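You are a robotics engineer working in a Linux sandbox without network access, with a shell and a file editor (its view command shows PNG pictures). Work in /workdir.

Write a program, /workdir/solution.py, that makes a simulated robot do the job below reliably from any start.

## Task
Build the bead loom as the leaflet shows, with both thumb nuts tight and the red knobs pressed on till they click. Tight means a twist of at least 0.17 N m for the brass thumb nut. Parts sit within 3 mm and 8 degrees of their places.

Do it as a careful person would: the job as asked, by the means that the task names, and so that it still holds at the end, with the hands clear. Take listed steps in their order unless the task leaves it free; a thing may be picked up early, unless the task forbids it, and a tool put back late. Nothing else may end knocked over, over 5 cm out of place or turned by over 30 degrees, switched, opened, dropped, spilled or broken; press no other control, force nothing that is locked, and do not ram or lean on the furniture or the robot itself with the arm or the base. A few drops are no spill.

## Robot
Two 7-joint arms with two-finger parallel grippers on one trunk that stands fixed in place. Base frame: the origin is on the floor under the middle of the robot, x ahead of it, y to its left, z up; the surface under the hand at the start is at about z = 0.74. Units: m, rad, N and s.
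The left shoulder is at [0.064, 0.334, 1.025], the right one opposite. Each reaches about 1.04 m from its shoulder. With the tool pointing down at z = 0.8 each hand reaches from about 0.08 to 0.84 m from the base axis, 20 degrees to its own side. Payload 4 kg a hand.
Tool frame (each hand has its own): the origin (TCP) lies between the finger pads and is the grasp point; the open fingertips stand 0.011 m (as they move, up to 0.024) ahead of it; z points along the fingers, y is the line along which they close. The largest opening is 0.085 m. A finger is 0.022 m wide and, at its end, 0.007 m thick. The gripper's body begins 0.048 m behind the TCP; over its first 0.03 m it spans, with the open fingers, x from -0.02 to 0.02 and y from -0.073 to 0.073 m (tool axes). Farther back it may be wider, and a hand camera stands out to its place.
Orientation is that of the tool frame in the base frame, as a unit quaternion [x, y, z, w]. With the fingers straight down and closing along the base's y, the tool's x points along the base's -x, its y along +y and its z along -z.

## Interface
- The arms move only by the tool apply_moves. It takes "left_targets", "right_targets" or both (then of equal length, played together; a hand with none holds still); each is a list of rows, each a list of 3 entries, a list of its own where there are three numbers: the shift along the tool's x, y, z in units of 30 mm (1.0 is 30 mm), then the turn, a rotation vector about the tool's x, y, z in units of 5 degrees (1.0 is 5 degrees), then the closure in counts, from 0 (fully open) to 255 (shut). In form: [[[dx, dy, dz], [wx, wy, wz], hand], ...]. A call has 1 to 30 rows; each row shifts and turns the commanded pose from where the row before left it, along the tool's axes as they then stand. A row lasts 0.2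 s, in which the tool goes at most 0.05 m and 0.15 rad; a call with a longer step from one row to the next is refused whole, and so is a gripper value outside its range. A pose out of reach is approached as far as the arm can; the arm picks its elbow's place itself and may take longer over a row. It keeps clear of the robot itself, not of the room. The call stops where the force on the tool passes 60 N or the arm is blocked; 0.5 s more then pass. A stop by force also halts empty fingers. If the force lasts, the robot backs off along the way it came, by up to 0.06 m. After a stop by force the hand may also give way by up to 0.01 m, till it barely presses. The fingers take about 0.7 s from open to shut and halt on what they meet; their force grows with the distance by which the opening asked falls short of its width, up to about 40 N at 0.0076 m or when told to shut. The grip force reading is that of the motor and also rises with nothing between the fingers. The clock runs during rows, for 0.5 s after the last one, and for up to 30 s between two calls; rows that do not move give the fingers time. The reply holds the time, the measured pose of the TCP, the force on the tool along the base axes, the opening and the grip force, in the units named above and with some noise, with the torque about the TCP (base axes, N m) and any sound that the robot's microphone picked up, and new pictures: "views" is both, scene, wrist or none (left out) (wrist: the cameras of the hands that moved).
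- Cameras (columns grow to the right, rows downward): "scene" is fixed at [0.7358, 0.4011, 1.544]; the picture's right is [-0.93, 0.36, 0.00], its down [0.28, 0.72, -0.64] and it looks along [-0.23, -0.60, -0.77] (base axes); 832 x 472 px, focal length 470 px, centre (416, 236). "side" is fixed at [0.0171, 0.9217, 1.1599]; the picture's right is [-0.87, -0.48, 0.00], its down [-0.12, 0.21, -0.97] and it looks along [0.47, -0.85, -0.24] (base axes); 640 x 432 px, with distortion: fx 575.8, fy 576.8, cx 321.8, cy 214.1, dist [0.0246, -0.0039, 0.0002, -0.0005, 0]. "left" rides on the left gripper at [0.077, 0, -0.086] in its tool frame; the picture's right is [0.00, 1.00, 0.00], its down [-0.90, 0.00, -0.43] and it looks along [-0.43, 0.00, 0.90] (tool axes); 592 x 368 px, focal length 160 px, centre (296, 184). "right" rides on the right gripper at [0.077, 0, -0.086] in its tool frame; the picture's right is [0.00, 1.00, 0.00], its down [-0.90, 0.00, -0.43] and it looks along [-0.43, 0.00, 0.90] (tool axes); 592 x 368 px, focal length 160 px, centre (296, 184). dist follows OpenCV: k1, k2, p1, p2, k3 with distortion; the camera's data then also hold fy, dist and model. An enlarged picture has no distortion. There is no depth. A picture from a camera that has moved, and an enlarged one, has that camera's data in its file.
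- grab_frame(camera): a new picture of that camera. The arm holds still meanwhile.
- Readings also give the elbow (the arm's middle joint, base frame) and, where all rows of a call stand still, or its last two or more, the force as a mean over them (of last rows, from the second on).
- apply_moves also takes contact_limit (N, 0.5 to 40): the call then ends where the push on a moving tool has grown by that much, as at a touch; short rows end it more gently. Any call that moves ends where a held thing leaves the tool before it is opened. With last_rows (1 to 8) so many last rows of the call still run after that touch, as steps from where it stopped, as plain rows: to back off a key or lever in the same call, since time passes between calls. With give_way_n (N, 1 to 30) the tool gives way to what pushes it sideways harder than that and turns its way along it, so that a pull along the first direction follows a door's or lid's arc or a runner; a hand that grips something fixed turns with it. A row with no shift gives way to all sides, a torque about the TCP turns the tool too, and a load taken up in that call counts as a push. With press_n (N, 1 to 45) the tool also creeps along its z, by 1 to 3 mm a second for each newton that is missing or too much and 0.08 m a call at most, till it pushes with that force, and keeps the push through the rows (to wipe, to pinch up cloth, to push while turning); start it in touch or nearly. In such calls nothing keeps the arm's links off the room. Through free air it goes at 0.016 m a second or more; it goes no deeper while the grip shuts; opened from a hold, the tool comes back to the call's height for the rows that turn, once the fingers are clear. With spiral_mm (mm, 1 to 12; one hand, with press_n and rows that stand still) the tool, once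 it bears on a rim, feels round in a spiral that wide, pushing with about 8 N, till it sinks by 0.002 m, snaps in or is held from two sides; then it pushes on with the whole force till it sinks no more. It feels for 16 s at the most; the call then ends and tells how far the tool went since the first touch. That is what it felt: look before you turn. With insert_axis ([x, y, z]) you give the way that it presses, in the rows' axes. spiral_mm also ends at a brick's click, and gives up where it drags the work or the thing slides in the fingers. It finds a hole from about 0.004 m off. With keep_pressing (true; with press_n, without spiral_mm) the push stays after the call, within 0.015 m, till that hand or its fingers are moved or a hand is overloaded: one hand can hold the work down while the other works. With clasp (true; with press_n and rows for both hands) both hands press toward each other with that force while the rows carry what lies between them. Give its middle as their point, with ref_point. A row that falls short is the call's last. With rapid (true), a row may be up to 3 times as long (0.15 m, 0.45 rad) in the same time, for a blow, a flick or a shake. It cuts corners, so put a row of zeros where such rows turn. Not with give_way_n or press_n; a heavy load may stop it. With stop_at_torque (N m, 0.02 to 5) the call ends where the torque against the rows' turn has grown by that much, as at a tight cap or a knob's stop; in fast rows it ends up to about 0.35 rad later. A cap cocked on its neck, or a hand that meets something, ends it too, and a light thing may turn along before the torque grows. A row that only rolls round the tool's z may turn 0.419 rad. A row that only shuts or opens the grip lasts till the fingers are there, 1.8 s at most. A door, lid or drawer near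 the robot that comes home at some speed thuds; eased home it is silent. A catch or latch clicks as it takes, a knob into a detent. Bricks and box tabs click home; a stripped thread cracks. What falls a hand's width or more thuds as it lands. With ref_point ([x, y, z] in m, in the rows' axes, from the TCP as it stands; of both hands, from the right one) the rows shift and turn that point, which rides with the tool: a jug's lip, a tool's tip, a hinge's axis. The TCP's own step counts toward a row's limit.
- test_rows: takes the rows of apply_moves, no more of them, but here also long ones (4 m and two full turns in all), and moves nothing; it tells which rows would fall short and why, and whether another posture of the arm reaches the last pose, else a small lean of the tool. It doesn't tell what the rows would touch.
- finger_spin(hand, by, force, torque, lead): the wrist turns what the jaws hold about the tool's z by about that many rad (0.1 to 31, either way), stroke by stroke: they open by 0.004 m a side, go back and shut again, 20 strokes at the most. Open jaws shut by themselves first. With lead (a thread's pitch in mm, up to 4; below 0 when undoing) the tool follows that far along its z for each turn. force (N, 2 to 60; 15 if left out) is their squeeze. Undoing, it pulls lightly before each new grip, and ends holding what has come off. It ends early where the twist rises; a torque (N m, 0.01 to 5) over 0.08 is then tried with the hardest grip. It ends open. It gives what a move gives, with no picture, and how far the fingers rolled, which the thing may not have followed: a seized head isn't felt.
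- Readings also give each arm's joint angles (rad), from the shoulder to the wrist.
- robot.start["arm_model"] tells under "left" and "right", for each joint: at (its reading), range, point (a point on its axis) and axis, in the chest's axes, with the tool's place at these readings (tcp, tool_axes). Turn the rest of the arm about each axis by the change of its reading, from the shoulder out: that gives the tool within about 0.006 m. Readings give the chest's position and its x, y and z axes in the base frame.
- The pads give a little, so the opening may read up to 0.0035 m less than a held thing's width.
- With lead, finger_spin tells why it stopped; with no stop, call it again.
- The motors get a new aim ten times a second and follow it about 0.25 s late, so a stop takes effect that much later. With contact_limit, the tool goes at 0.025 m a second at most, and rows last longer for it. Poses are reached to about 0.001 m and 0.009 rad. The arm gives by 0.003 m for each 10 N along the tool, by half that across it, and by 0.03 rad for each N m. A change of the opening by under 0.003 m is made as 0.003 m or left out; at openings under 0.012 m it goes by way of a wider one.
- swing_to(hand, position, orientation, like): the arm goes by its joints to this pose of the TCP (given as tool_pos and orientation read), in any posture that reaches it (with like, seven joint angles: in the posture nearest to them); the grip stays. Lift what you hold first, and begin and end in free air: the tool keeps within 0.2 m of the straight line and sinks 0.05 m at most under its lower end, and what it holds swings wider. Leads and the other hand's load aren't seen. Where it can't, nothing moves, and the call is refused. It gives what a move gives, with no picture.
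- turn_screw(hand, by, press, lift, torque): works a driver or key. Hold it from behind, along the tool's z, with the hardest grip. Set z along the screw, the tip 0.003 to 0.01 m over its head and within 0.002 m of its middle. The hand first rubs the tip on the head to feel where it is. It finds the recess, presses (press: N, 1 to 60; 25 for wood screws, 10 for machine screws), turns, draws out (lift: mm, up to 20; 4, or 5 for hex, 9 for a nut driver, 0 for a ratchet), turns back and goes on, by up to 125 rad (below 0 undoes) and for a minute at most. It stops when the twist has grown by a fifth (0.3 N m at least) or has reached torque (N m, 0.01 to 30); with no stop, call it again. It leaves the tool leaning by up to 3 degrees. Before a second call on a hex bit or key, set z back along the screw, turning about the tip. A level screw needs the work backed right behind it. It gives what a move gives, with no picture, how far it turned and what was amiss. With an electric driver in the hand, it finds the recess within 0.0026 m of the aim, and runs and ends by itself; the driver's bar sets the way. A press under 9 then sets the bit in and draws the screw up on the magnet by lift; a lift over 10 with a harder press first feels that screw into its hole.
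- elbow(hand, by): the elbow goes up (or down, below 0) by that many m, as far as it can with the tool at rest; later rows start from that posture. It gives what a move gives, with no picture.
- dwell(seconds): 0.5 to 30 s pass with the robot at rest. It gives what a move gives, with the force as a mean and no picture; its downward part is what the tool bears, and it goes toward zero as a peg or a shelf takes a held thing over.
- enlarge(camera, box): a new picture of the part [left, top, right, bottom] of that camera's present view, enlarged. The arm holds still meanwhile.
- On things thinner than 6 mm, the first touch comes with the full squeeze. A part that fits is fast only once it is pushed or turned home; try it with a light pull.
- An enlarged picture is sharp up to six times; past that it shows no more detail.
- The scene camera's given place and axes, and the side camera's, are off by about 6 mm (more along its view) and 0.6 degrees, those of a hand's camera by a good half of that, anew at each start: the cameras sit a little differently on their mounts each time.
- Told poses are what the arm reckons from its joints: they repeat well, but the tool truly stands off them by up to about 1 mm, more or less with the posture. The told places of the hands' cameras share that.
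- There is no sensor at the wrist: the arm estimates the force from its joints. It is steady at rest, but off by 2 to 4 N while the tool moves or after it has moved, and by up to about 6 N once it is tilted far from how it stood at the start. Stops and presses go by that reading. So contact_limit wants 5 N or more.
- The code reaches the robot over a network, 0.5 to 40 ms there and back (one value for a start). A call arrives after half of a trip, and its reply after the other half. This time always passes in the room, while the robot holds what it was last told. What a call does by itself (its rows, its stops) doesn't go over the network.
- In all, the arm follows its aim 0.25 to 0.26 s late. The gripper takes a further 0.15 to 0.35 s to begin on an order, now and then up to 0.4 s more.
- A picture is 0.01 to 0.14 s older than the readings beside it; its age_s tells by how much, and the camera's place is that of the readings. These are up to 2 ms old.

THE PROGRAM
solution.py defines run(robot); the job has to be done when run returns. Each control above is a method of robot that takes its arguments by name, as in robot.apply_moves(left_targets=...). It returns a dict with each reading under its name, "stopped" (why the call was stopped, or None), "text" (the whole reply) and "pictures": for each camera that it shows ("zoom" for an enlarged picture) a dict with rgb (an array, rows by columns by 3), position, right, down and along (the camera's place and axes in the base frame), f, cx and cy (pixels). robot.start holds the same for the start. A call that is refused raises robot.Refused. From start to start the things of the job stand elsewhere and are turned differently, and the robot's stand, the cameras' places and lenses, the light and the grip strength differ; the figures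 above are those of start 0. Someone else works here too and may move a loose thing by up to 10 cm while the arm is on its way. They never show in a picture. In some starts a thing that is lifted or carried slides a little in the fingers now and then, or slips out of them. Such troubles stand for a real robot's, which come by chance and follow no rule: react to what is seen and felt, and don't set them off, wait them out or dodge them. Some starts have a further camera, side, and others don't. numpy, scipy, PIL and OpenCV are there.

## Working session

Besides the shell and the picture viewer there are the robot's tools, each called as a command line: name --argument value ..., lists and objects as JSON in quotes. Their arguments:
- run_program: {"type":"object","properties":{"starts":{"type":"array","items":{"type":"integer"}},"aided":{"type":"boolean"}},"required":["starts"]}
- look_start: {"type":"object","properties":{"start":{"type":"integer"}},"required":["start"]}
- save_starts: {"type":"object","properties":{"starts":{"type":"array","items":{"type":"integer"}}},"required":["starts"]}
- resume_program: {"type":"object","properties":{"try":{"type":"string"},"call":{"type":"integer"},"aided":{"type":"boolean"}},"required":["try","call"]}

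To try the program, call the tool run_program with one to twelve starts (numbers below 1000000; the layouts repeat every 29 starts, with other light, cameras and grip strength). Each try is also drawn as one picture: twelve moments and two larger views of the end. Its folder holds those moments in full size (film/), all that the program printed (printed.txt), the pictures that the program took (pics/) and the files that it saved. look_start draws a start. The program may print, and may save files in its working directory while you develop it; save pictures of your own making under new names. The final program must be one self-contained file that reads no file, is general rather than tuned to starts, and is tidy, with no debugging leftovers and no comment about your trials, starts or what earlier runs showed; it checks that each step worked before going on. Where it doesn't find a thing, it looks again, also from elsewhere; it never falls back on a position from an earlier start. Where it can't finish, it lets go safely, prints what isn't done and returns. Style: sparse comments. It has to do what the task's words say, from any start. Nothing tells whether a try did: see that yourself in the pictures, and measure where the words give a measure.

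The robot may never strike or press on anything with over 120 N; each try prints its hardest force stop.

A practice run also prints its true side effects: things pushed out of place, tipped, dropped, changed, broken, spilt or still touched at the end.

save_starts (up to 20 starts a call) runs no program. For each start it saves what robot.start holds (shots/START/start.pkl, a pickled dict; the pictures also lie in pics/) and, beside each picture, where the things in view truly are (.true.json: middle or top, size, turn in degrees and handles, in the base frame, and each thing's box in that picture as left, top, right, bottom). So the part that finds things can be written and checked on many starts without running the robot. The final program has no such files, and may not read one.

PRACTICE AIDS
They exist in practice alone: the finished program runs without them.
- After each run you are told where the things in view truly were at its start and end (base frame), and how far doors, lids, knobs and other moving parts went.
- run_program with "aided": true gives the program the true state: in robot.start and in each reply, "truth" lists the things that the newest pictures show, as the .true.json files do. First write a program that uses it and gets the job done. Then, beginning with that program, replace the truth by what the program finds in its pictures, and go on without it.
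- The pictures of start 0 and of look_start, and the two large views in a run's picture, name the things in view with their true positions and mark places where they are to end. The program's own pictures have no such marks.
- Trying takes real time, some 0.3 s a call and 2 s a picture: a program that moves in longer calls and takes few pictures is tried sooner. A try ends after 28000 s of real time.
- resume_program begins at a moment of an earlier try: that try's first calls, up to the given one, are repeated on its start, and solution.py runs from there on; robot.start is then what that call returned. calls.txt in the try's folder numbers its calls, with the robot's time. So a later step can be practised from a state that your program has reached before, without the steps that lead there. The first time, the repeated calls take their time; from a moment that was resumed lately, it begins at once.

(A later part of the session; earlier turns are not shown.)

```bash
cd /workdir && cat src/g_bench.py
```

```text
# ---------------------------------------------------------------- what is where

HEADINGS = np.radians(np.arange(0, 360, 5))
OVER_ALL = TABLE + 0.155


class Lost(Trouble):
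    """A thing has to be looked for again."""

    def __init__(self, thing, why="is not where it was"):
        super().__init__(f"the {thing.name} {why}")
        self.thing = thing


def shows_bore(shot, foot):
    """Whether the end of a knob at that pose has a dark hole in its middle."""
    middle, face = (shot.colours(shot.project(carry(foot, sweep(span(r, r / 3), span(r, r / 3))[:, :3])))[:, 0]
                    for r in (2.4, 7.5))
    return middle.min() < 0.75 * np.median(face)


class Bench:
    def __init__(self, robot):
        self.robot = robot
        self.left, self.right = Arm(robot, "left"), Arm(robot, "right")
        self.things, self.loom, self.busy = [], Thing("bolted", frame()), self.left
        self.scenery, self.clutter, self.bare = np.zeros(GRID, np.float32), np.zeros(GRID, bool), np.zeros(GRID, bool)
        self.held_end = 0

    @property
    def level(self):
        """The table's height as the right arm reckons it."""
        return self.loom.pose[2, 3]

    def loose(self, kind):
        return [t for t in self.things if t.kind == kind and t.seat is None]

    def seated(self, kind, end):
        return next((t for t in self.things
                     if t.kind == kind and t.seat is not None and np.sign(t.seat[0, 3]) == end), None)

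    def top_side(self):
        return self.seated("plain", 0) or self.loom

    def in_place(self, but=None):
        """The things that are known to rest where they were last seen."""
        loom_lost = self.top_side().lost
        return [t for t in self.things if t is not but and t.in_hand is None
                and not (t.lost or (t.rack and t.rack.lost) or (loom_lost and t.seat is not None))]

    def riders(self, thing):
        """All that moves with the thing, itself included."""
        on_loom = [t for t in self.things if t is self.loom or t.seat is not None]
        return on_loom if thing in on_loom else [t for t in self.things if thing in (t, t.rack)]

    def note(self, thing, pose):
        if self.loom in self.riders(thing):
            pose = flat(*pose[:2, 3], thing.pose[2, 3], yaw_of(pose))
        move = pose @ inv(thing.pose)
        for rider in self.riders(thing):
            rider.pose = move @ rider.pose

    def heights(self, but=None, trim=0):
        heights = ndimage.grey_erosion(self.scenery, 2 * trim + 1)
        for thing in self.in_place(but):
            thing.stamp(heights)
        if self.held_end:
            hand = carry(self.left.pose, hand_points(self.left.width))
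            np.maximum.at(heights, cell(hand), hand[:, 2] - TABLE)
        return heights

    def relief(self, floor, but=None, trim=0):
        """Of all that rises over that level."""
        heights = self.heights(but, trim)
        return Relief(heights * (heights > floor - TABLE + 0.003))

    def screens(self, thing, pose=None):
        """What may stand between the right camera and the thing, were it at that pose."""
        load, move = self.right.load, np.eye(4) if pose is None else pose @ inv(thing.pose)
        poses = {t: t.pose for t in self.in_place() + [self.loom]} | {t: move @ t.pose for t in self.riders(thing)}
        if load:
            poses[load] = self.right.pose @ load.in_hand
        return [(t.body, at) for t, at in poses.items() if t is not thing] + [(BOLTS, poses[self.loom])]

    def travel(self, arm, goal):
        """Moves to a pose over the work, high enough to pass over everything."""
        if self.busy is not arm and not self.held_end:
            self.park(self.busy)
        self.busy = arm
        arm.raise_elbow()
        points = hand_points(arm.width)
        if arm.load:
            points = np.concatenate([points, filled(arm.load.corners(arm.load.in_hand), 0.012)])
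        relief, start = Relief(self.heights()), arm.aim
        floor = OVER_ALL - 0.01 if norm((goal - start)[:2, 3]) > 0.05 else TABLE + 0.015
        for height in min(start[2, 3], goal[2, 3]) + np.arange(0, 0.4, 0.015):
            a, b = (shifted(T, UP * max(0, height - T[2, 3])) for T in (start, goal))
            stages = (carry(T, points) for T in arm.line(a, b, 0.02))
            if height > TABLE + 0.3 or all(P[:, 2].min() > floor and relief.room(P) >= 0.015 for P in stages):
                break
        if not arm.follow(arm.line(start, a) + arm.line(a, b) + arm.line(b, goal), rest=2):
            raise Trouble(f"the arm was stopped on its way: {arm.stopped}")
        arm.recall()

    def park(self, arm):
        p = np.array([0.41, 1.65 * arm.shoulder[1], TABLE + 0.34])
        arm.lift(max(0, TABLE + 0.33 - arm.at[2]), 0.04)
        if arm.cramped:
            arm.unwind()
        arm.go(frame(p, attitude(arm.bearing(p))), rest=1)
        if abs(arm.joints[0] - arm.roll_sign * arm.bearing(p)) > 1.5:
            arm.unwind()

    def scan(self, shift=0.0):
        """Wide pictures of the whole table."""
        arm, shots = self.right, []
        for i, y in enumerate(np.linspace(-0.72, 0.09, 14) + shift):
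            side = y - arm.shoulder[1]
            x = (0.47, 0.57)[i % 2] - 0.25 * max(0, abs(side) - 0.25) + shift
            view = frame((x, y, TABLE + (0.36 if arm.load else 0.29)), attitude(np.pi / 2 + 0.6 * min(0, side)))
            if not shots:
                self.travel(arm, shifted(arm.aim, UP * max(0, view[2, 3] - arm.at[2])))
            arm.go(view, rest=1)
            shots.append(arm.glance().past_load())
        return Survey(shots, self.clutter)

    def look_around(self, spot, reach):
        """Enlarged pictures of what lies within reach of a spot, from four sides."""
        arm, shots = self.right, []
        heading, away = arm.bearing(spot), norm((spot - arm.shoulder)[:2])
        over = frame((*spot[:2], TABLE + (0.36 if arm.load else 0.29)), attitude(heading))
        over = over @ frame((np.clip(away - 0.05, 0.37, arm.reach - 0.04) - away, 0, 0))
        if not arm.load:
            arm.closure = 0
        for x, y in ((-0.11, -0.12), (0.04, -0.07), (0.04, 0.07), (-0.11, 0.12)):
            self.travel(arm, over @ frame((x, y, 0)))
            shots.append(arm.look(spot, reach).past_load())
        return Survey(shots, self.clutter, arm.white)

    def hover_across(self, pose, height, back):
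        views = [frame((*pose[:2, 3], TABLE + height), attitude(yaw_of(pose) + end * np.pi / 2)) @ frame((-back, 0, 0))
                 for end in ENDS]
        self.travel(self.right, min(views, key=self.right.twist))

    def read_side(self, pose):
        """Looks at a loom side closely and tells which one it is and how it lies."""
        arm = self.right
        self.hover_across(pose, 0.24, 0.04)
        shots = [arm.look(Thing("plain", pose).corners(), 0.02)]
        blank = Body(slabs=SLAB)
        pose = search(blank, pose, shots, sweep(span(12, 1.5), span(12, 1.5), span(12, 6), yaw=span(45, 15)))
        pose, share, _ = fit(blank, pose, shots, (5, 5, 8, 1, 1, 30))

        def darkness(at, holes):
            spots = carry(at, np.array([(x, y, z) for x, y, _, z, _ in holes]) * MM)
            return ramp(shots[0].colours(shots[0].project(spots))[:, 0] / arm.white[0], 0.7, 0.5)

        pose = max((pose, pose @ flat(0, 0, 0, np.pi)), key=lambda at: darkness(at, PIN_HOLES).sum())
        if share < 0.5 or darkness(pose, PIN_HOLES).sum() < 1.5:
            return None
        drilled = fit(Body(holes=BOLT_HOLES), pose, shots, (0.5,) * 6, reaches=(3, 2))[1] > 0.75
        plain = drilled and darkness(pose, BOLT_HOLES).min() > 0.3
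        return Thing("plain" if plain else "bolted", flat(*pose[:2, 3], TABLE, yaw_of(pose)))

    def calibrate(self, side):
        arm, traces = self.right, []
        middle, screens = side.pose[:3, 3], [(BOLTS, side.pose)]
        for swing, lean, x, y, z in ((1.6, 0, 0.04, 0.04, 0.21), (0.8, 0.35, -0.06, 0, 0.2), (0, 0, 0, -0.06, 0.19),
                                     (-0.8, -0.2, -0.02, 0.03, 0.22), (-1.6, 0, -0.05, 0, 0.19)):
            heading = arm.bearing(middle) + swing
            back = (0.03 + 0.2 * lean) * attitude(heading)[:, 0]
            self.travel(arm, frame(middle + (x, y, z) - back, attitude(heading, lean)))
            shots = [arm.look(carry(side.pose, [(end * x, y, 0.012) for x in (0.04, 0.13) for y in (-0.028, 0.028)]))
                     for end in ENDS]
            pose = search(side.body, side.pose, shots,
                          sweep(span(15, 1.5), span(15, 1.5), span(15, 3), yaw=span(20, 20)), screens)
            pose = search(side.body, pose, shots,
                          sweep(span(1.5, 0.5), span(1.5, 0.5), span(3, 1), yaw=span(14, 7)), screens)
            pose, share, found = fit(side.body, pose, shots, (2, 2, 2, 2, 2, 10), screens, reaches=(8, 4, 2))
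            if share < 0.5:
                raise Lost(side)
            traces += [trace.weeded(pose) for trace in found]
        side.pose, error = fit_mount(arm, side.pose, traces)
        if error > 2.5:
            arm.mount = np.eye(4)
            raise Trouble("the views of the bolted side disagree")
        side.pose, _ = fit_mount(arm, side.pose, traces, arm.trace_pads())
        arm.calibrated = True

    def take_stock(self, shift):
        arm, survey = self.right, self.scan(shift)
        arm.white = np.median(survey.whites, 0)
        self.things, self.scenery, sides = [], survey.heights(), {}
        for _, pose in survey.bars("pine", 0.26, 0.056, 0.012)[:4]:
            side = self.read_side(pose) if len(sides) < 2 else None
            if side:
                sides.setdefault(side.kind, side)
        self.things += sides.values()
        if "bolted" in sides:
            self.loom = sides["bolted"]
            self.calibrate(self.loom)
        for pose in self.racks(survey)[:2]:
            rack = Thing("rack", pose)
            self.things += [rack] + [Thing(kind, pose @ frame(p), rack) for kind, p in RACK_PLACES.items()]
        for kind, count in (("bolted", 1), ("plain", 1), ("rack", 2)):
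            if len(self.loose(kind)) < count:
                raise Trouble(f"a {NAMES.get(kind, kind)} was not found")
        sides["plain"].pose = survey.refine(sides["plain"])[1]
        for kind, colour in COLOURS.items():
            found = [(score, *survey.refine(Thing(kind, pose)))
                     for score, pose in survey.rounds(colour, SIZES[kind][0] / 2, SIZES[kind][1])]
            for score, merit, pose in sorted(found + 2 * [(0, 0, self.loom.pose)], key=lambda f: -f[0] * f[1])[:2]:
                self.things.append(Thing(kind, pose))
                self.things[-1].lost = score * merit < 0.3
        for thing in set(self.things) - {self.loom}:
            foot = RACK_PLACES[thing.kind][2] if thing.rack else 0
            thing.pose = flat(*thing.pose[:2, 3], self.level + foot, yaw_of(thing.pose))
        self.set_scenery(survey.heights())
        self.set_clutter(survey)

    def set_clutter(self, survey):
        """Marks what is neither the kit nor bare table, and the bare table round the kit."""
        survey.mark_strays(self.in_place())
        clutter = survey.mosaic("stray", 0.01) > 0.3
        for thing in self.in_place():
            clutter[thing.footprint() < 0.015] = False
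        self.clutter = ndimage.binary_dilation(ndimage.binary_opening(clutter), iterations=3)
        corners = np.concatenate([t.corners()[:, :2] for t in self.in_place()])
        among = ((GRID_XY > corners.min(0)) & (GRID_XY < corners.max(0))).all(-1)
        self.bare = among & (ndimage.distance_transform_edt(~self.clutter) * CELL > 0.04)

    def set_scenery(self, heights):
        """Keeps the heights of all that is not part of the kit. Leaflets go on rising behind their mapped part."""
        heights = ndimage.grey_closing(heights, 9)
        for thing in self.in_place():
            heights[thing.footprint() < 0.025] = 0
        self.scenery = np.where(heights < 0.025, ndimage.grey_opening(heights, 4), heights)
        tall = cv2.dilate((self.scenery > 0.17).astype(np.uint8), np.ones((30, 1), np.uint8), anchor=(0, 29))
        self.scenery[tall > 0] = 0.27

    @staticmethod
    def racks(survey):
        """Their poses, the surest first. The dark spacer tells the ends apart."""
        oak = survey.mosaic("oak", 0.07)
        found = [(score * survey.refine(Thing("rack", pose))[0], pose)
                 for score, pose in survey.bars("oak", 0.17, 0.046, 0.02)]
        return [max((pose, pose @ flat(0, 0, 0, np.pi)), key=lambda at: oak[cell(carry(at, RACK_PLACES["spacer"]))])
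                for merit, pose in sorted(found, key=lambda f: -f[0]) if merit > 0.24]

    def inspect(self, thing, reach):
        """Measures a loose thing from where the right hand is."""
        shots, screens = [self.right.look(thing.corners(), reach * MM + 0.005)], self.screens(thing)
        yaws = span(4 * reach, 10) if thing.body.slabs or thing.lying else (0,)
        steps, about = sweep(span(reach, 0.7), span(reach, 0.7), yaw=yaws), thing.level_frame()
        pose = search(thing.body, thing.pose, shots, steps, screens, about)
        pose, share, traces = fit(thing.body, pose, shots, ON_TABLE, screens, about)
        if share < 0.35 or (thing.length > 0.05 and firmness(pose, traces) < 0.22):
            raise Lost(thing)
        self.note(thing, pose)
        if thing.kind == "knob" and thing.upright and shows_bore(shots[0], thing.reversed().pose):
            raise Lost(thing, "is upside down")


# ---------------------------------------------------------------- finding what has strayed

class Seeker(Bench):
    def supports(self, point):
        """The point let down onto the table or board under it; onto both near a board's edge."""
        tops = [(t.corners()[:, 2].max(), t.footprint(point[:2])) for t in self.in_place() if t.body.slabs]
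        tops = [(z, out) for z, out in tops if out < 0.006 and z < point[2] + 0.025] + [(self.level, -1)]
        lowest = max(z for z, out in tops if out < -0.006)
        return [np.append(point[:2], z) for z, _ in tops if z >= lowest]

    def board_guesses(self, survey, thing):
        kind, free = thing.kind, thing in self.loose("plain")
        for lift in (0, 0.092, 0.126) if free else (thing.pose[2, 3] - TABLE,):
            for _, pose in survey.bars("oak" if kind == "rack" else "pine", thing.length, thing.width,
                                       lift + thing.height, 0.2)[:3]:
                ways = [Thing(kind, pose @ flat(0, 0, lift, yaw)) for yaw in (0, np.pi)]
                yield ways if free else [max(ways, key=lambda way: way.pose[:, 0] @ thing.pose[:, 0])]
        if free:
            survey.mark_strays(self.in_place(thing))
            on_edge = frame((0, thing.height / 2, thing.width / 2), turn((np.pi / 2, 0, 0)))
            for _, pose in survey.bars("stray", thing.length, 0.02, 0.04, 0.2)[:2]:
                yield [Thing(kind, pose @ flat(0, 0, 0, side) @ on_edge @ flat(0, 0, 0, yaw))
                       for side, yaw in itertools.product((0, np.pi), repeat=2)]

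    def round_guesses(self, survey, thing):
        ways = [np.eye(3), turn((np.pi, 0, 0))] + [on_side(heading) for heading in np.arange(0, np.pi, 0.26)]
        for floor in (0, 0.104):
            for _, pose in survey.rounds(COLOURS[thing.kind], thing.width / 2, thing.height, floor, 0.4):
                for p in self.supports(pose[:3, 3]):
                    if p[2] > TABLE + floor - 0.01:
                        yield [resting(thing.kind, p, R) for R in ways]

    def post_guesses(self, survey, thing):
        kind = thing.kind
        survey.mark_strays(self.in_place(thing))
        for _, pose in survey.bars("stray", 0.08, thing.width, 0.014, 0.15)[:5]:
            yield [resting(kind, p, on_side(yaw_of(pose) + yaw)) for p in self.supports(pose[:3, 3])
                   for yaw in (0, np.pi)[:1 if kind in REVERSIBLE else 2]]
        slants = [frame()] + [frame(UP * 0.006, turn(0.45 * attitude(heading)[:, 0])) for heading in HEADINGS[::9]]
        for rack in self.loose("rack"):
            yield [Thing(kind, rack.pose @ frame(RACK_PLACES[kind]) @ slant) for slant in slants]
        if kind not in PINNED:
            for _, pose in survey.rounds("oak", thing.width / 2, thing.height, bare=0)[:3]:
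                yield [Thing(kind, frame(p)) for p in self.supports(pose[:3, 3])]

    def guesses(self, survey, thing):
        """For each place where the thing may be, the ways in which it may rest there."""
        kind = thing.kind
        guess = self.board_guesses if thing.body.slabs else self.round_guesses if kind in COLOURS else self.post_guesses
        groups = list(guess(survey, thing))
        if not thing.body.slabs:
            groups += [[Thing(kind, self.loom.pose @ seat(kind, end) @ frame(UP * lift * MM))
                        for lift in range(0, SEATS[kind][3], 2)] for end in ENDS]
        alike = [t.middle for t in self.in_place(thing) if t.width == thing.width]
        tall = cv2.dilate(self.scenery, np.ones((5, 5), np.uint8)) > 0.03
        return [group for group in groups if not tall[cell(group[0].middle)]
                and all(norm(middle - group[0].middle) > 0.6 * thing.width for middle in alike)]

    def best_way(self, survey, thing, ways):
        """(merit, way) of the way of resting that suits the pictures best."""
        def best(starts, askew):
            return max((survey.refine(way, self.screens(thing, way.pose), askew) for way in starts), key=lambda f: f[0])

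        merit, pose = best(ways, False)
        if merit < 0.62 and len(self.riders(thing)) == 1:
            better, askew = best([Thing(thing.kind, pose)] if thing.kind in COLOURS else ways, True)
            if better > merit + 0.15:
                merit, pose = better - 0.08, askew
        return merit, Thing(thing.kind, pose)

    def right_way_round(self, survey, found, screens):
        """Tells a knob's ends apart by its bore. Of equal ends, the lower one is taken as the foot."""
        if found.kind in REVERSIBLE and found.pose[2, 2] < 0:
            return found.reversed()
        if found.kind != "knob":
            return found
        ways = [found, Thing("knob", survey.refine(found.reversed(), screens)[1])]

        def facing(view):
            way, shot = view
            foot = way.pose[:3, 3]
            hidden = any(body.hides(carry(inv(at), shot.eye), carry(inv(at), [foot]))[0] for body, at in screens)
            return unit(foot - shot.eye) @ way.pose[:3, 2] - (hidden or not shot.shows(shot.project(foot)))

        way, shot = max(itertools.product(ways, survey.shots), key=facing)
        return way if shows_bore(shot, way.pose) else ways[way is ways[0]]

    def leads(self, survey, thing):
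        """The most promising guesses, each with its best way first. Far ones count less."""
        leads = []
        for ways in self.guesses(survey, thing):
            merit, way = self.best_way(survey, thing, ways)
            if merit > 0.14:
                leads.append((merit / (0.3 + max(0.1, norm((way.middle - thing.middle)[:2]))), [way] + ways))
        return [ways for _, ways in sorted(leads, key=lambda lead: -lead[0])[:3]]

    def identify(self, survey, thing):
        for ways in self.leads(survey, thing):
            close = self.look_around(ways[0].middle, max(0.11, thing.length / 2 + 0.02))
            merit, found = self.best_way(close, thing, ways)
            if merit > (0.45 if thing.kind in COLOURS else 0.39):
                self.note(thing, self.right_way_round(close, found, self.screens(thing)).pose)
                return True
        return False

    def find(self, thing, shift=0.0):
        """Looks for a thing round its last place, then all over the table."""
        thing.lost = True
        if not thing.body.slabs:
            thing.seat, thing.rack, thing.done = None, None, False
        spot = np.append(thing.middle[:2] + shift, TABLE)
        if not (self.identify(self.look_around(spot, 0.17), thing) or self.identify(self.scan(shift), thing)):
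            raise Trouble(f"the {thing.name} was not found")
        thing.lost = False
        self.scenery[thing.footprint() < 0.008] = 0
        if thing.kind in RACK_PLACES and thing.upright:
            thing.rack = next((rack for rack in self.loose("rack") if rack.footprint(thing.pose[:2, 3]) < 0), None)
        for kind, end in STEPS:
            off = inv(self.loom.pose @ seat(kind, end)) @ thing.pose
            square = tilt_of(off) < 0.1 and (end or abs(yaw_of(off)) < 0.02)
            if kind == thing.kind and square and norm(off[:2, 3]) < 2.5 * MM and off[2, 3] < (SEATS[kind][3] + 1) * MM:
                thing.seat = seat(kind, end)

    def find_lost(self, kind, shift):
        """Boards first, since they carry the rest; then the parts of this kind."""
        for thing in sorted(self.things, key=lambda t: not t.body.slabs):
            if thing.lost and (thing.body.slabs or thing.kind == kind):
                self.find(thing, shift)
```

```bash
cd /workdir && cat src/i_build.py
```

```text
# ---------------------------------------------------------------- putting together

TWIST = 0.17
PITCH = 1 * MM
TRIES = 9
SHIFTS = (0.0, 0.03, -0.03)


class Builder(Hands):
    def measure_held(self):
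        """Finds how the part sits in the fingers. A slide down and a slide sideways look much alike,
        so the sideways one has to fit better."""
        def trial(steps, spread):
            start = search(thing.body, pose, shots, steps, about=pads)
            found, share, _ = fit(thing.body, start, shots, spread, about=pads)
            return share - min(40 * norm((found - pose)[:2, 3]), 0.15), found

        arm, thing = self.right, self.right.load
        pose, most = arm.pose @ thing.in_hand, min((thing.height - thing.grip) / MM - 2, 30)
        pads = frame(carry(arm.pose, UP * 0.014), attitude(tilt_and_heading(arm.pose)[1]))
        shots = [arm.look([thing.corners(pose), thing.corners(pose) - UP * most * MM / 2], 0.012)]
        trials = [trial(sweep(y=span(1.5, 0.3), z=np.arange(-3, most, 0.3)), (0.02, 1, 1, 3, 0.2, 10)),
                  trial(sweep(span(4, 0.3), span(1.5, 0.3)), (1, 1, 0.2, 3, 1, 10))]
        if max(merit for merit, _ in trials) < 0.56:
            trials.append(trial(sweep(span(8, 0.8), z=span(8, 1), pitch=span(200, 20)), (3, 1, 3, 3, 30, 10)))
        thing.in_hand = inv(arm.pose) @ max(trials, key=lambda t: t[0])[1]

    def measure_loom(self, x):
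        """Finds the loom again, from the stretch of its upper board round x."""
        arm, board = self.right, self.top_side()
        x = np.clip(x, -0.08, 0.08)
        stretches = [(x - 0.055, x + 0.055)] if abs(x) > 0.05 else [(-0.13, -0.03), (0.03, 0.13)]
        shots = [arm.look(carry(board.pose, list(itertools.product(xs, (-0.028, 0.028), (0.012,)))), 0.01)
                 for xs in stretches]
        about, steps = board.pose @ frame((x, 0, 0)), sweep(span(6, 0.75), span(6, 0.75), yaw=span(50, 10))
        if self.held_end:
            about = self.loom.pose @ seat("disc", self.held_end)
            steps = sweep(span(3.75, 0.75), span(3.75, 0.75), yaw=np.arange(-220, 50, 5))
            for shot in shots:
                shot.clear &= shot.past_fingers(self.left, 3 * MM)
        screens = self.screens(board)
        pose = search(board.body, board.pose, shots, steps, screens, about)
        pose, share, _ = fit(board.body, pose, shots, (5, 5, 0.15, 0.2, 0.2, 30), screens, about)
        if share < 0.42:
            raise Lost(board)
        self.note(board, pose)
        return shots

    def sight(self, kind, place):
        """The place in the base frame, from a close look at the hole, bolt or axle that the part has to meet."""
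        arm, mouth, pose = self.right, MOUTHS[kind], self.loom.pose @ frame((*place[:2, 3], 0))
        top = SEATS[kind][1] * MM
        spots = [(end * ROLLER[0] * MM, 0, top - 0.03) for end in ENDS] if kind == "plain" else [(0, 0, top)]
        shots = [arm.look(carry(pose, spot), 0.035) for spot in spots]
        screens = [(arm.load.body, arm.pose @ arm.load.in_hand)]
        seen = search(mouth, pose, shots, sweep(span(2, 0.25), span(2, 0.25)), screens)
        seen, share, _ = fit(mouth, seen, shots, (1, 1, 0.01, 0.01, 0.01, 5), screens, reaches=(4, 2))
        return (seen if share > 0.5 else pose) @ inv(pose) @ self.loom.pose @ place

    def placing(self, place):
        """The held part's seat on the loom, turned so that the hand has the most room there."""
        arm, thing = self.right, self.right.load
        relief, points = self.relief(TABLE + place[2, 3]), hand_points(thing.width + 0.01)
        options = [(0.02 / (relief.room(carry(T, points)) + 1e-4) + 0.1 * arm.twist(T) ** 2
                    + 0.2 * norm(turn_of(T[:3, :3] @ arm.pose[:3, :3].T)), yaw)
                   for yaw, T in self.ways_on(thing.kind, place, thing.in_hand)]
        if not options:
            raise Trouble(f"the {thing.name}'s place is out of reach")
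        return place @ flat(0, 0, 0, min(options)[1])

    def line_up(self, place):
        """Brings the held part's foot just over its place, and gives that place in the base frame."""
        arm, thing = self.right, self.right.load
        mouth = SEATS[thing.kind][1] * MM - place[2, 3]

        def hand(target, above):
            return shifted(target, UP * above) @ inv(thing.in_hand)

        high = OVER_ALL - TABLE - place[2, 3]
        over = hand(self.loom.pose @ place, high)
        asides = [end * 0.115 * over[:3, 1] for end in ENDS] if thing.body.slabs else [
            -(0.05 + 0.17 * min(0, over[2, 0])) * over[:3, 0]]
        self.travel(arm, min((shifted(over, aside * (1, 1, 0)) for aside in asides),
                             key=lambda T: abs(arm.stretch(T) - 0.45)))
        self.measure_held()
        self.measure_loom(place[0, 3])
        if not thing.body.slabs:
            back = -0.08 * max(0, over[2, 0] + 0.06) * unit(over[:3, 0] * (1, 1, 0))
            arm.go(shifted(hand(self.loom.pose @ place, high), back))
            arm.go(shifted(hand(self.loom.pose @ place, mouth + 0.035), back), 0.02, rest=2)
        target = self.sight(thing.kind, place)
        arm.go(hand(target, mouth + 0.025), 0.02, rest=2)
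        self.measure_held()
        tips = [(end * ROLLER[0] * MM, 0, 0) for end in ENDS] if thing.body.slabs else [(0, 0, 0)]
        arm.settle(hand(target, mouth + 0.004), carry(thing.in_hand, tips))
        return target

    def standoff(self, target):
        """How far the held part's underside is above its home, at its highest."""
        thing = self.right.load
        ends = [(end * ROLLER[0] * MM * len(thing.body.slabs), 0, 0) for end in ENDS]
        return carry(inv(target) @ self.right.pose @ thing.in_hand, ends)[:, 2].max()

    def peck(self, snags):
        """Lifts the held pin off the rim and moves it beside the spot where it has sunk deepest."""
        arm = self.right
        best = np.argmin([p[2] + 0.08 * MM * i for i, p in enumerate(snags)])
        aside = (0.6 + 0.3 * (len(snags) - best)) * MM * attitude(2.4 * len(snags))[:, 0]
        arm.follow([frame(p + UP * 0.003, arm.aim[:3, :3]) for p in (arm.at, snags[best] + aside)], 1)

    def slide_home(self, target):
        """Lowers the held part in short pushes, and feels round wherever it catches. A spiral would drag
        a pin over the bolted side and shake the combs out, so pins peck instead."""
        arm, thing = self.right, self.right.load
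        near, snags, pin = SEATS[thing.kind][3] * MM, [], thing.kind in PINNED
        for _ in range(24):
            left = self.standoff(target)
            if 0.045 < left < 0.1 and arm.lift(0.01 - left, 0.005, contact_limit=15):
                continue
            arm.lift(-np.clip(left + 0.003, 0.003, 0.008), 1.2 * MM, rest=1)
            if arm.at[2] - arm.aim[2, 3] < 1.8 * MM and self.standoff(target) > -0.008:
                continue
            arm.unload()
            if self.standoff(target) < near or len(snags) == (12 if pin else 3):
                break
            snags.append(arm.at)
            if pin:
                self.peck(snags)
                continue
            arm.follow([], 3, press_n=10, spiral_mm=2 + len(snags), insert_axis=(-arm.aim[2, :3]).tolist())
            if left - self.standoff(target) < 0.002 and len(snags) > 1:
                break
        if not -0.002 < self.standoff(target) < near:
            self.measure_held()
        return -0.007 < self.standoff(target) < near + MM

    def review(self):
        """Checks that no hole for a comb or roller shows dark and empty."""
        self.hover_across(self.loom.pose, 0.2, 0.077)
        self.right.jaws(OPEN)
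        angles = np.linspace(0, 2 * np.pi, 16)
        ring = 0.013 * np.stack([np.cos(angles), np.sin(angles), 0 * angles], 1)
        for kind, (end, shot) in itertools.product(PINNED, zip(ENDS, self.measure_loom(0))):
            mouth = self.loom.pose @ seat(kind, end) @ frame(UP * 0.011)
            hole, wood = (shot.colours(shot.project(carry(mouth, P)))[:, 0] for P in (0.12 * ring, ring))
            if hole.mean() < 0.45 * np.median(wood):
                self.find(self.seated(kind, end))
                if not self.seated(kind, end):
                    raise Trouble(f"a {kind} has left its hole")
                self.seated(kind, end).done = True

    def put_on(self, kind, end):
        arm = self.right
        if not arm.load:
            if kind == "plain":
                self.review()
            self.fetch(kind)
        thing, place = arm.load, self.placing(seat(kind, end))
        target = self.line_up(place)
        if not self.slide_home(target):
            arm.lift(SEATS[kind][1] * MM + 0.01 - place[2, 3] - self.standoff(target), 0.003)
            raise Trouble(f"the {thing.name} does not go home")
        thing.seat, thing.pose, thing.twists = place, self.loom.pose @ place, []
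        self.let_go(arm)
        return thing

    def free_swing(self, nut):
        """The widest range of headings through which the hand can turn the nut."""
        arm, relief, points = self.right, self.relief(TABLE + nut.seat[2, 3] + 0.027), hand_points(nut.width + 0.01)
        headings = arm.bearing(nut.middle) + span(2.35, 0.094)
        free = [relief.room(carry(grasp_pose(nut, heading), points)) >= 0.01 for heading in headings]
        labels, count = ndimage.label(free)
        widest = max((headings[labels == label + 1] for label in range(count)), key=len, default=())
        if len(widest) < 12:
            raise Trouble("the hand has no room to turn the thumb nut")
        return widest[0], widest[-1]

    def measure_nut(self, nut):
        """Finds the nut on its bolt, and gives its height over the plain side."""
        arm = self.right
        self.measure_loom(nut.seat[0, 3])
        home, shots = self.loom.pose @ nut.seat, [arm.look(nut.corners(), 0.015)]
        pose = search(nut.body, home, shots, sweep(span(1, 0.25), span(1, 0.25), np.arange(-1, 11, 0.3)))
        nut.pose, share, _ = fit(nut.body, pose, shots, (0.5, 0.5, 1, 0.1, 0.1, 0.1))
        if share < 0.3:
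            raise Lost(nut)
        return nut.pose[2, 3] - home[2, 3]

    def grip_nut(self, nut):
        self.right.jaws(0)
        if abs(self.right.width - nut.width) > 0.004:
            raise Lost(nut)

    def run_down(self, nut, angle):
        arm = self.right
        self.grip_nut(nut)
        arm.lift(-0.003, 0.003)
        arm.spin(angle, 0.3)
        arm.unload()
        arm.jaws(nut.width + 0.01)

    def try_twist(self, nut, seated):
        """Turns the nut on a little, and gives the twist with which it resists. The torque reading wanders
        whenever the arm moves, so its zero is taken by opening the fingers."""
        arm = self.right
        self.grip_nut(nut)
        if not seated:
            arm.spin(0.6, 0.05, stop_at_torque=0.17)
        arm.spin(0.09 if seated else 0.06, 0.05)
        loaded = arm.torque[2]
        arm.jaws(nut.width + 0.01)
        return loaded - arm.torque[2]

    def tighten(self, nut):
        """Runs the nut down in long strokes and tightens it in short ones, while the left hand holds the loom."""
        def seated():
            return max(nut.twists, default=0) > 0.11

        def tight():
            return max(nut.twists, default=0) > TWIST + 0.1 or sum(t > TWIST + 0.055 for t in nut.twists) > 2

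        def turned():
            return (first + 0.1 - yaw_of(arm.aim)) % (2 * np.pi) - 0.1

        nut.pose = shifted(self.loom.pose @ nut.seat, UP * 0.007)
        self.hold_loom(nut.middle)
        arm, (last, first) = self.right, self.free_swing(nut)
        grip = grasp_pose(nut, first)
        self.travel(arm, shifted(grip, UP * 0.025))
        arm.jaws(nut.width + 0.01)
        for _ in range(4 + int(75 / (first - last))):
            gap = self.measure_nut(nut)
            if tight() and gap < 1.5 * MM:
                return self.release_loom()
            drift = grasp_pose(nut, first)[:3, 3] - grip[:3, 3]
            grip = shifted(grip, drift if norm(drift[:2]) > 2 * MM else UP * drift[2])
            arm.go(shifted(grip, UP * MM), 0.006, rest=1)
            free = 0 if seated() else 2 * np.pi * (gap - 0.6 * MM) / PITCH
            if free > 1:
                self.run_down(nut, min(free, first - last))
            while free <= 1 and not tight() and turned() < (0.5 if seated() else min(first - last - 0.6, 2.5)):
                nut.twists.append(self.try_twist(nut, seated()))
            arm.lift(0.025, 0.01)
            arm.spin(-turned(), 0.41, rest=2)
        nut.twists.clear()
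        raise Trouble("the thumb nut does not get tight")

    def press_on(self, knob):
        """Presses the knob with the shut fingers till it clicks."""
        arm, clicks = self.right, self.right.clicks
        home = self.fingertips_on(carry(self.loom.pose @ knob.seat, UP * knob.height))
        self.travel(arm, shifted(home, UP * 0.04))
        arm.jaws(0)
        arm.go(shifted(home, UP * 0.007), 0.01, rest=1)
        arm.press(53, 0.012, until=lambda: arm.clicks > clicks)
        arm.go(shifted(home, UP * 0.04), 0.006)
        if arm.clicks == clicks:
            self.measure_loom(knob.seat[0, 3])
            raise Lost(knob)

    def step(self, kind, end):
        clicks = self.right.clicks
        thing = self.seated(kind, end) or self.put_on(kind, end)
        if kind == "nut":
            self.tighten(thing)
        if kind == "knob" and self.right.clicks == clicks:
            self.press_on(thing)
        thing.done = True

    def take_in(self, trouble):
        """Marks what went astray."""
        arm = self.busy
        if isinstance(trouble, Slipped):
            thing = arm.load
            thing.lost, thing.pose = True, arm.pose @ thing.in_hand
            arm.load = thing.in_hand = None
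        if isinstance(trouble, Lost):
            trouble.thing.lost = (trouble.thing.rack or trouble.thing).lost = True

    def get_clear(self, keep):
        """Frees and raises the hand at work. It puts back what it holds, unless that is the kind to keep."""
        arm = self.busy
        if arm.cramped:
            arm.back_off()
            arm.raise_elbow()
        if not arm.load and arm.closure == 255 and arm.width > 0.005:
            arm.unload()
            arm.jaws(arm.width + 0.01)
        arm.lift(np.clip(OVER_ALL + 0.02 - arm.at[2], 0, 0.1), 0.01)
        if arm.cramped:
            self.park(arm)
        if self.held_end:
            self.release_loom()
        if arm.load and (arm.load.kind != keep or arm is self.left):
            self.set_down(arm, arm.load.pose)

    def prepare(self):
        self.park(self.right)
        for shift in SHIFTS:
            try:
                return self.take_stock(shift)
            except Trouble as error:
                trouble = error
        raise trouble

    def undone(self):
        return [step for step in STEPS if not (self.seated(*step) and self.seated(*step).done)]

    def assemble(self):
        failures, trouble = collections.Counter(), None
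        while self.undone():
            step = self.undone()[0]
            if failures[step] == TRIES:
                raise Trouble(str(trouble))
            try:
                if trouble:
                    regrip = failures[step] in ((5,) if step[0] in RACK_PLACES else (2, 5, 8))
                    self.get_clear(None if regrip else step[0])
                self.find_lost(step[0], SHIFTS[failures[step] // 2 % len(SHIFTS)])
                self.step(*step)
                trouble = None
            except (Trouble, self.robot.Refused) as error:
                trouble = error
                failures[step] += 1
                self.take_in(trouble)

    def finish(self):
        self.get_clear(None)
        self.park(self.busy)


def run(robot):
    builder = Builder(robot)
    try:
        builder.prepare()
        builder.assemble()
    except (Trouble, robot.Refused) as trouble:
        print(f"Stopped: {trouble}. Not done:", ", ".join(NAMES.get(kind, kind) for kind, _ in builder.undone()))
    try:
        builder.finish()
    except (Trouble, robot.Refused) as trouble:
        print(f"The hand is not parked: {trouble}.")
```

```bash
cd /workdir && cat src/a_head.py src/f_parts.py
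```

```text
"""Builds the bead loom: spacers, combs, rollers, plain side, nuts, discs, knobs."""
import collections
import itertools

import cv2
import numpy as np
from scipy import ndimage
from scipy.spatial import cKDTree
from scipy.spatial.transform import Rotation

MM = 0.001
TABLE = 0.74
UP = np.array([0.0, 0.0, 1.0])


class Trouble(Exception):
    """A step did not work out."""


# ---------------------------------------------------------------- geometry

def frame(p=(0, 0, 0), R=None):
    T = np.eye(4)
    T[:3, 3] = p
    if R is not None:
        T[:3, :3] = R
    return T


def turn(vector):
    return Rotation.from_rotvec(vector).as_matrix()


def turn_of(R):
    return Rotation.from_matrix(R).as_rotvec()


def flat(x, y, z, yaw=0.0):
    return frame((x, y, z), turn(UP * yaw))


def yaw_of(T):
    return np.arctan2(T[1, 0], T[0, 0])


def tilt_of(T):
    return np.arccos(np.clip(T[2, 2], -1, 1))


def carry(T, P):
    return np.asarray(P) @ T[:3, :3].T + T[:3, 3]


def shifted(T, by):
    return frame(T[:3, 3] + by, T[:3, :3])


def nudged(T, step):
    return T @ frame(step[:3], turn(step[3:]))


def swung(R, axis):
    """The attitude R, turned the shortest way till its z lies along axis."""
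    across = np.cross(R[:, 2], unit(axis))
    return turn(unit(across) * np.arcsin(min(norm(across), 1))) @ R


def wrap(angle):
    return (angle + np.pi) % (2 * np.pi) - np.pi


def unit(v):
    return v / (np.linalg.norm(v, axis=-1, keepdims=True) + 1e-12)


inv = np.linalg.inv
norm = np.linalg.norm


def fingertip(width):
    """How far the fingertips stand ahead of the TCP at this opening."""
    return np.sqrt(0.057 ** 2 - (width / 2 - 0.0058) ** 2) - 0.033


def hand_blocks(width):
    """The hand as tapered blocks in the tool frame, eight corners each."""
    tip, h = fingertip(width), width / 2

    def block(x, near, far):
        return np.array([(a, b, z) for y0, y1, z in (near, far) for a in x for b in (y0, y1)])

    finger = [block((-0.011, 0.011), (h, h + 0.008, tip), (h, h + 0.015, tip - 0.012)),
              block((-0.011, 0.011), (h, h + 0.015, tip - 0.012), (h, h + 0.015, tip - 0.038)),
              block((-0.014, 0.014), (h + 0.006, h + 0.016, tip - 0.032), (h, h + 0.031, tip - 0.043)),
              block((-0.019, 0.019), (h, h + 0.031, tip - 0.041), (0.005, 0.064 + 0.1 * width, -0.09))]
    return finger + [b * (1, -1, 1) for b in finger] + [
        block((-0.017, 0.017), (-0.02, 0.02, -0.046), (-0.045, 0.045, -0.075)),
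        block((-0.04, 0.04), (-0.04, 0.04, -0.092), (-0.048, 0.048, -0.26)),
        block((-0.062, -0.033), (-0.017, 0.017, -0.078), (-0.017, 0.017, -0.12)),
        block((0.06, 0.097), (-0.016, 0.016, -0.079), (-0.016, 0.016, -0.115)),
        block((0.03, 0.078), (-0.047, 0.047, -0.133), (-0.047, 0.047, -0.16))]


# ---------------------------------------------------------------- the kit

BOLT, COMB, ROLLER = (38, -12), (74, 14), (109, -5)
ENDS = (-1, 1)
SLAB = [(260, 56, 0, 12, "wood")]
PIN_HOLES = [(end * x, y, 4.25, 12, "wood") for end in ENDS for x, y in (COMB, ROLLER)]
BOLT_HOLES = [(end * BOLT[0], BOLT[1], 3.4, 12, "wood") for end in ENDS]
BOLTS = Body([(end * BOLT[0], BOLT[1], 2.9, 12, 120.7, "steel") for end in ENDS])
BODIES = {
    "bolted": Body(slabs=SLAB, holes=PIN_HOLES),
    "plain": Body(slabs=SLAB, holes=PIN_HOLES + BOLT_HOLES),
    "rack": Body(slabs=[(170, 46, 0, 20, "wood")]),
    "spacer": Body([(0, 0, 9, 0.7, 79.3, "wood")], holes=[(0, 0, 3.65, 79.3, "wood")]),
    "comb": Body([(0, 0, 4, 1.7, 11, "wood"), (0, 0, 6.3, 11.5, 89.5, "wood"), (0, 0, 7, 15, 86, "steel"),
                  (0, 0, 4, 90, 99.3, "wood")]),
    "roller": Body([(0, 0, 4, 1.7, 11, "wood"), (0, 0, 12, 12, 89, "wood"), (0, 0, 4, 90, 123.5, "wood")]),
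    "nut": Body([(0, 0, 12.3, 0.7, 10.3, "brass")]),
    "disc": Body([(0, 0, 15.7, 0.5, 8.5, "black")]),
    "knob": Body([(0, 0, 12.7, 1, 17.3, "red")]),
    "axle": Body([(0, 0, 4, 0, 20.5, "wood")]),
}
NAMES = {"bolted": "bolted side", "plain": "plain side", "nut": "thumb nut", "disc": "ratchet disc"}
# Width between the fingers, height, and how far above its foot the fingertips take it.
SIZES = {kind: np.array(size) * MM for kind, size in {
    "bolted": (56, 12, 1.5), "rack": (46, 20, 2), "plain": (56, 12, 1.5), "spacer": (18, 80, 55),
    "comb": (14, 101, 65), "roller": (24, 125, 65), "nut": (25, 11, 2), "disc": (32, 9, 1.5),
    "knob": (26, 20, 4), "axle": (8, 22, 4)}.items()}
# Where on the bolted side a part belongs; its foot's height where it first meets its place and when home;
# and how far above home it may come to rest before it is screwed or pressed on.
SEATS = {"spacer": (BOLT, 122, 12, 4), "comb": (COMB, 12, 1, 4), "roller": (ROLLER, 12, 1, 4),
         "plain": ((0, 0), 126, 92, 2), "nut": (BOLT, 122, 104, 10), "disc": (ROLLER, 126, 104, 2),
         "knob": (ROLLER, 126, 115, 5)}
# What a part has to meet, about the middle of its place.
MOUTHS = {"spacer": Body([(0, 0, 2.9, 100, 120.7, "steel")]), "comb": Body(holes=[(0, 0, 4.25, 12, "wood")]),
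          "plain": Body([(end * ROLLER[0], ROLLER[1], r, z0, z1, "wood") for end in ENDS
                         for r, z0, z1 in ((12, 13, 90), (4, 91, 124.5))]),
          "disc": Body([(0, 0, 4, 104, 124.5, "wood")], holes=[(0, 0, 2.4, 126, "wood")]),
          "knob": Body([(0, 0, 4, 113, 124.5, "wood")], holes=[(0, 0, 2.4, 126, "wood")])}
MOUTHS.update(roller=MOUTHS["comb"], nut=Body([(0, 0, 2.9, 104, 120.7, "steel")]))
RACK_PLACES = {"spacer": (0.058, 0, 0.02), "comb": (0, 0, 0.009), "roller": (-0.058, 0, 0.009)}
PINNED = ("comb", "roller")
REVERSIBLE = ("spacer", "comb", "nut", "disc")
COLOURS = {"nut": "brass", "disc": "black", "knob": "red"}
STEPS = [(kind, end) for kind in SEATS for end in (ENDS if kind != "plain" else (0,))]


def seat(kind, end):
    (x, y), _, home, _ = SEATS[kind]
    return frame(np.array([end * x, y, home]) * MM)


def on_side(heading):
    return turn(UP * heading) @ turn((0, np.pi / 2, 0))


def resting(kind, point, R):
    """A part of this kind that rests on the point in the attitude R."""
    width, height, _ = SIZES[kind]
    middle = point + UP * (height * abs(R[2, 2]) + width * norm(R[:2, 2])) / 2
    return Thing(kind, frame(middle - R[:, 2] * height / 2, R))


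def filled(corners, pitch):
    """Points that fill the block with these eight corners."""
    corners = corners.reshape(2, 2, 2, 3)
    mixes = [np.linspace((1, 0), (0, 1), 2 + int(norm(np.diff(corners, axis=k), axis=-1).max() / pitch))
             for k in range(3)]
    return np.einsum("ai,bj,ck,ijkd->abcd", *mixes, corners).reshape(-1, 3)


class Thing:
    def __init__(self, kind, pose, rack=None):
        self.kind, self.pose, self.rack = kind, pose, rack
        self.name, self.body = NAMES.get(kind, kind), BODIES[kind]
        self.width, self.height, self.grip = SIZES[kind]
        self.seat = self.in_hand = None
        self.lost = self.done = False
        self.twists = []

    @property
    def middle(self):
        return carry(self.pose, UP * self.height / 2)

    @property
    def underside(self):
        return self.corners()[:, 2].min()

    @property
    def upright(self):
        return self.pose[2, 2] > 0.7

    @property
    def lying(self):
        return abs(self.pose[2, 2]) <= 0.7 and not self.body.slabs

    @property
    def length(self):
        """Its extent along the x of its level frame."""
        return self.body.slabs[0][0] if self.body.slabs else self.height if self.lying else self.width

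    def level_frame(self):
        return flat(*self.middle, np.arctan2(self.pose[1, 2], self.pose[0, 2]) if self.lying else yaw_of(self.pose))

    def reversed(self):
        return Thing(self.kind, self.pose @ frame(UP * self.height, turn((np.pi, 0, 0))))

    def corners(self, pose=None):
        length = self.body.slabs[0][0] if self.body.slabs else self.width
        box = itertools.product((-length / 2, length / 2), (-self.width / 2, self.width / 2), (0, self.height))
        return carry(self.pose if pose is None else pose, list(box))

    def footprint(self, xy=GRID_XY):
        """The distance from the thing, seen from above."""
        if self.body.slabs:
            across = np.ptp(carry(inv(self.level_frame()), self.corners())[:, 1])
            return box_distance(xy, self.middle, yaw_of(self.pose), self.length, across)
        if self.lying:
            return box_distance(xy, self.middle, yaw_of(self.level_frame()), self.length, self.width)
        return norm(xy - self.middle[:2], axis=-1) - self.width / 2

    def stamp(self, heights):
        def raise_to(mask, z):
            heights[mask] = np.maximum(heights[mask], z - TABLE)

        if self.body.slabs or self.lying:
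            raise_to(self.footprint() < CELL / 2, self.corners()[:, 2].max())
        extra = {"bolted": BOLTS.cylinders, "rack": [(0.058, 0, 0.003, 0.02, 0.036, "")]}.get(self.kind, [])
        for x, y, r, z0, z1, _ in [] if self.lying else self.body.cylinders + extra:
            slant = np.sin(tilt_of(self.pose))
            for z in np.linspace(z0, z1, 2 + int(slant * (z1 - z0) / r)):
                p = carry(self.pose, (x, y, z))
                raise_to(norm(GRID_XY - p[:2], axis=-1) < r + CELL / 2, p[2] + r * slant + MM)


def hand_points(width):
    return np.concatenate([filled(block, 0.005 if block[0, 2] > -0.05 else 0.012) for block in hand_blocks(width)])


class Relief:
    """Tells how much room the hand has beside what stands on the table."""
    GAPS = (0.0025, 0.005, 0.01, 0.015, 0.025)

    def __init__(self, heights):
        self.grown = [cv2.dilate(heights, cv2.getStructuringElement(
            cv2.MORPH_ELLIPSE, (2 * round(gap / CELL) + 1,) * 2)) for gap in self.GAPS]

    def room(self, P):
        at, room = cell(P), 0.0
        for gap, heights in zip(self.GAPS, self.grown):
            below = heights[at]
            if ((below > 0) & (P[:, 2] - TABLE < below + gap / 2)).any():
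                break
            room = gap
        return room
```

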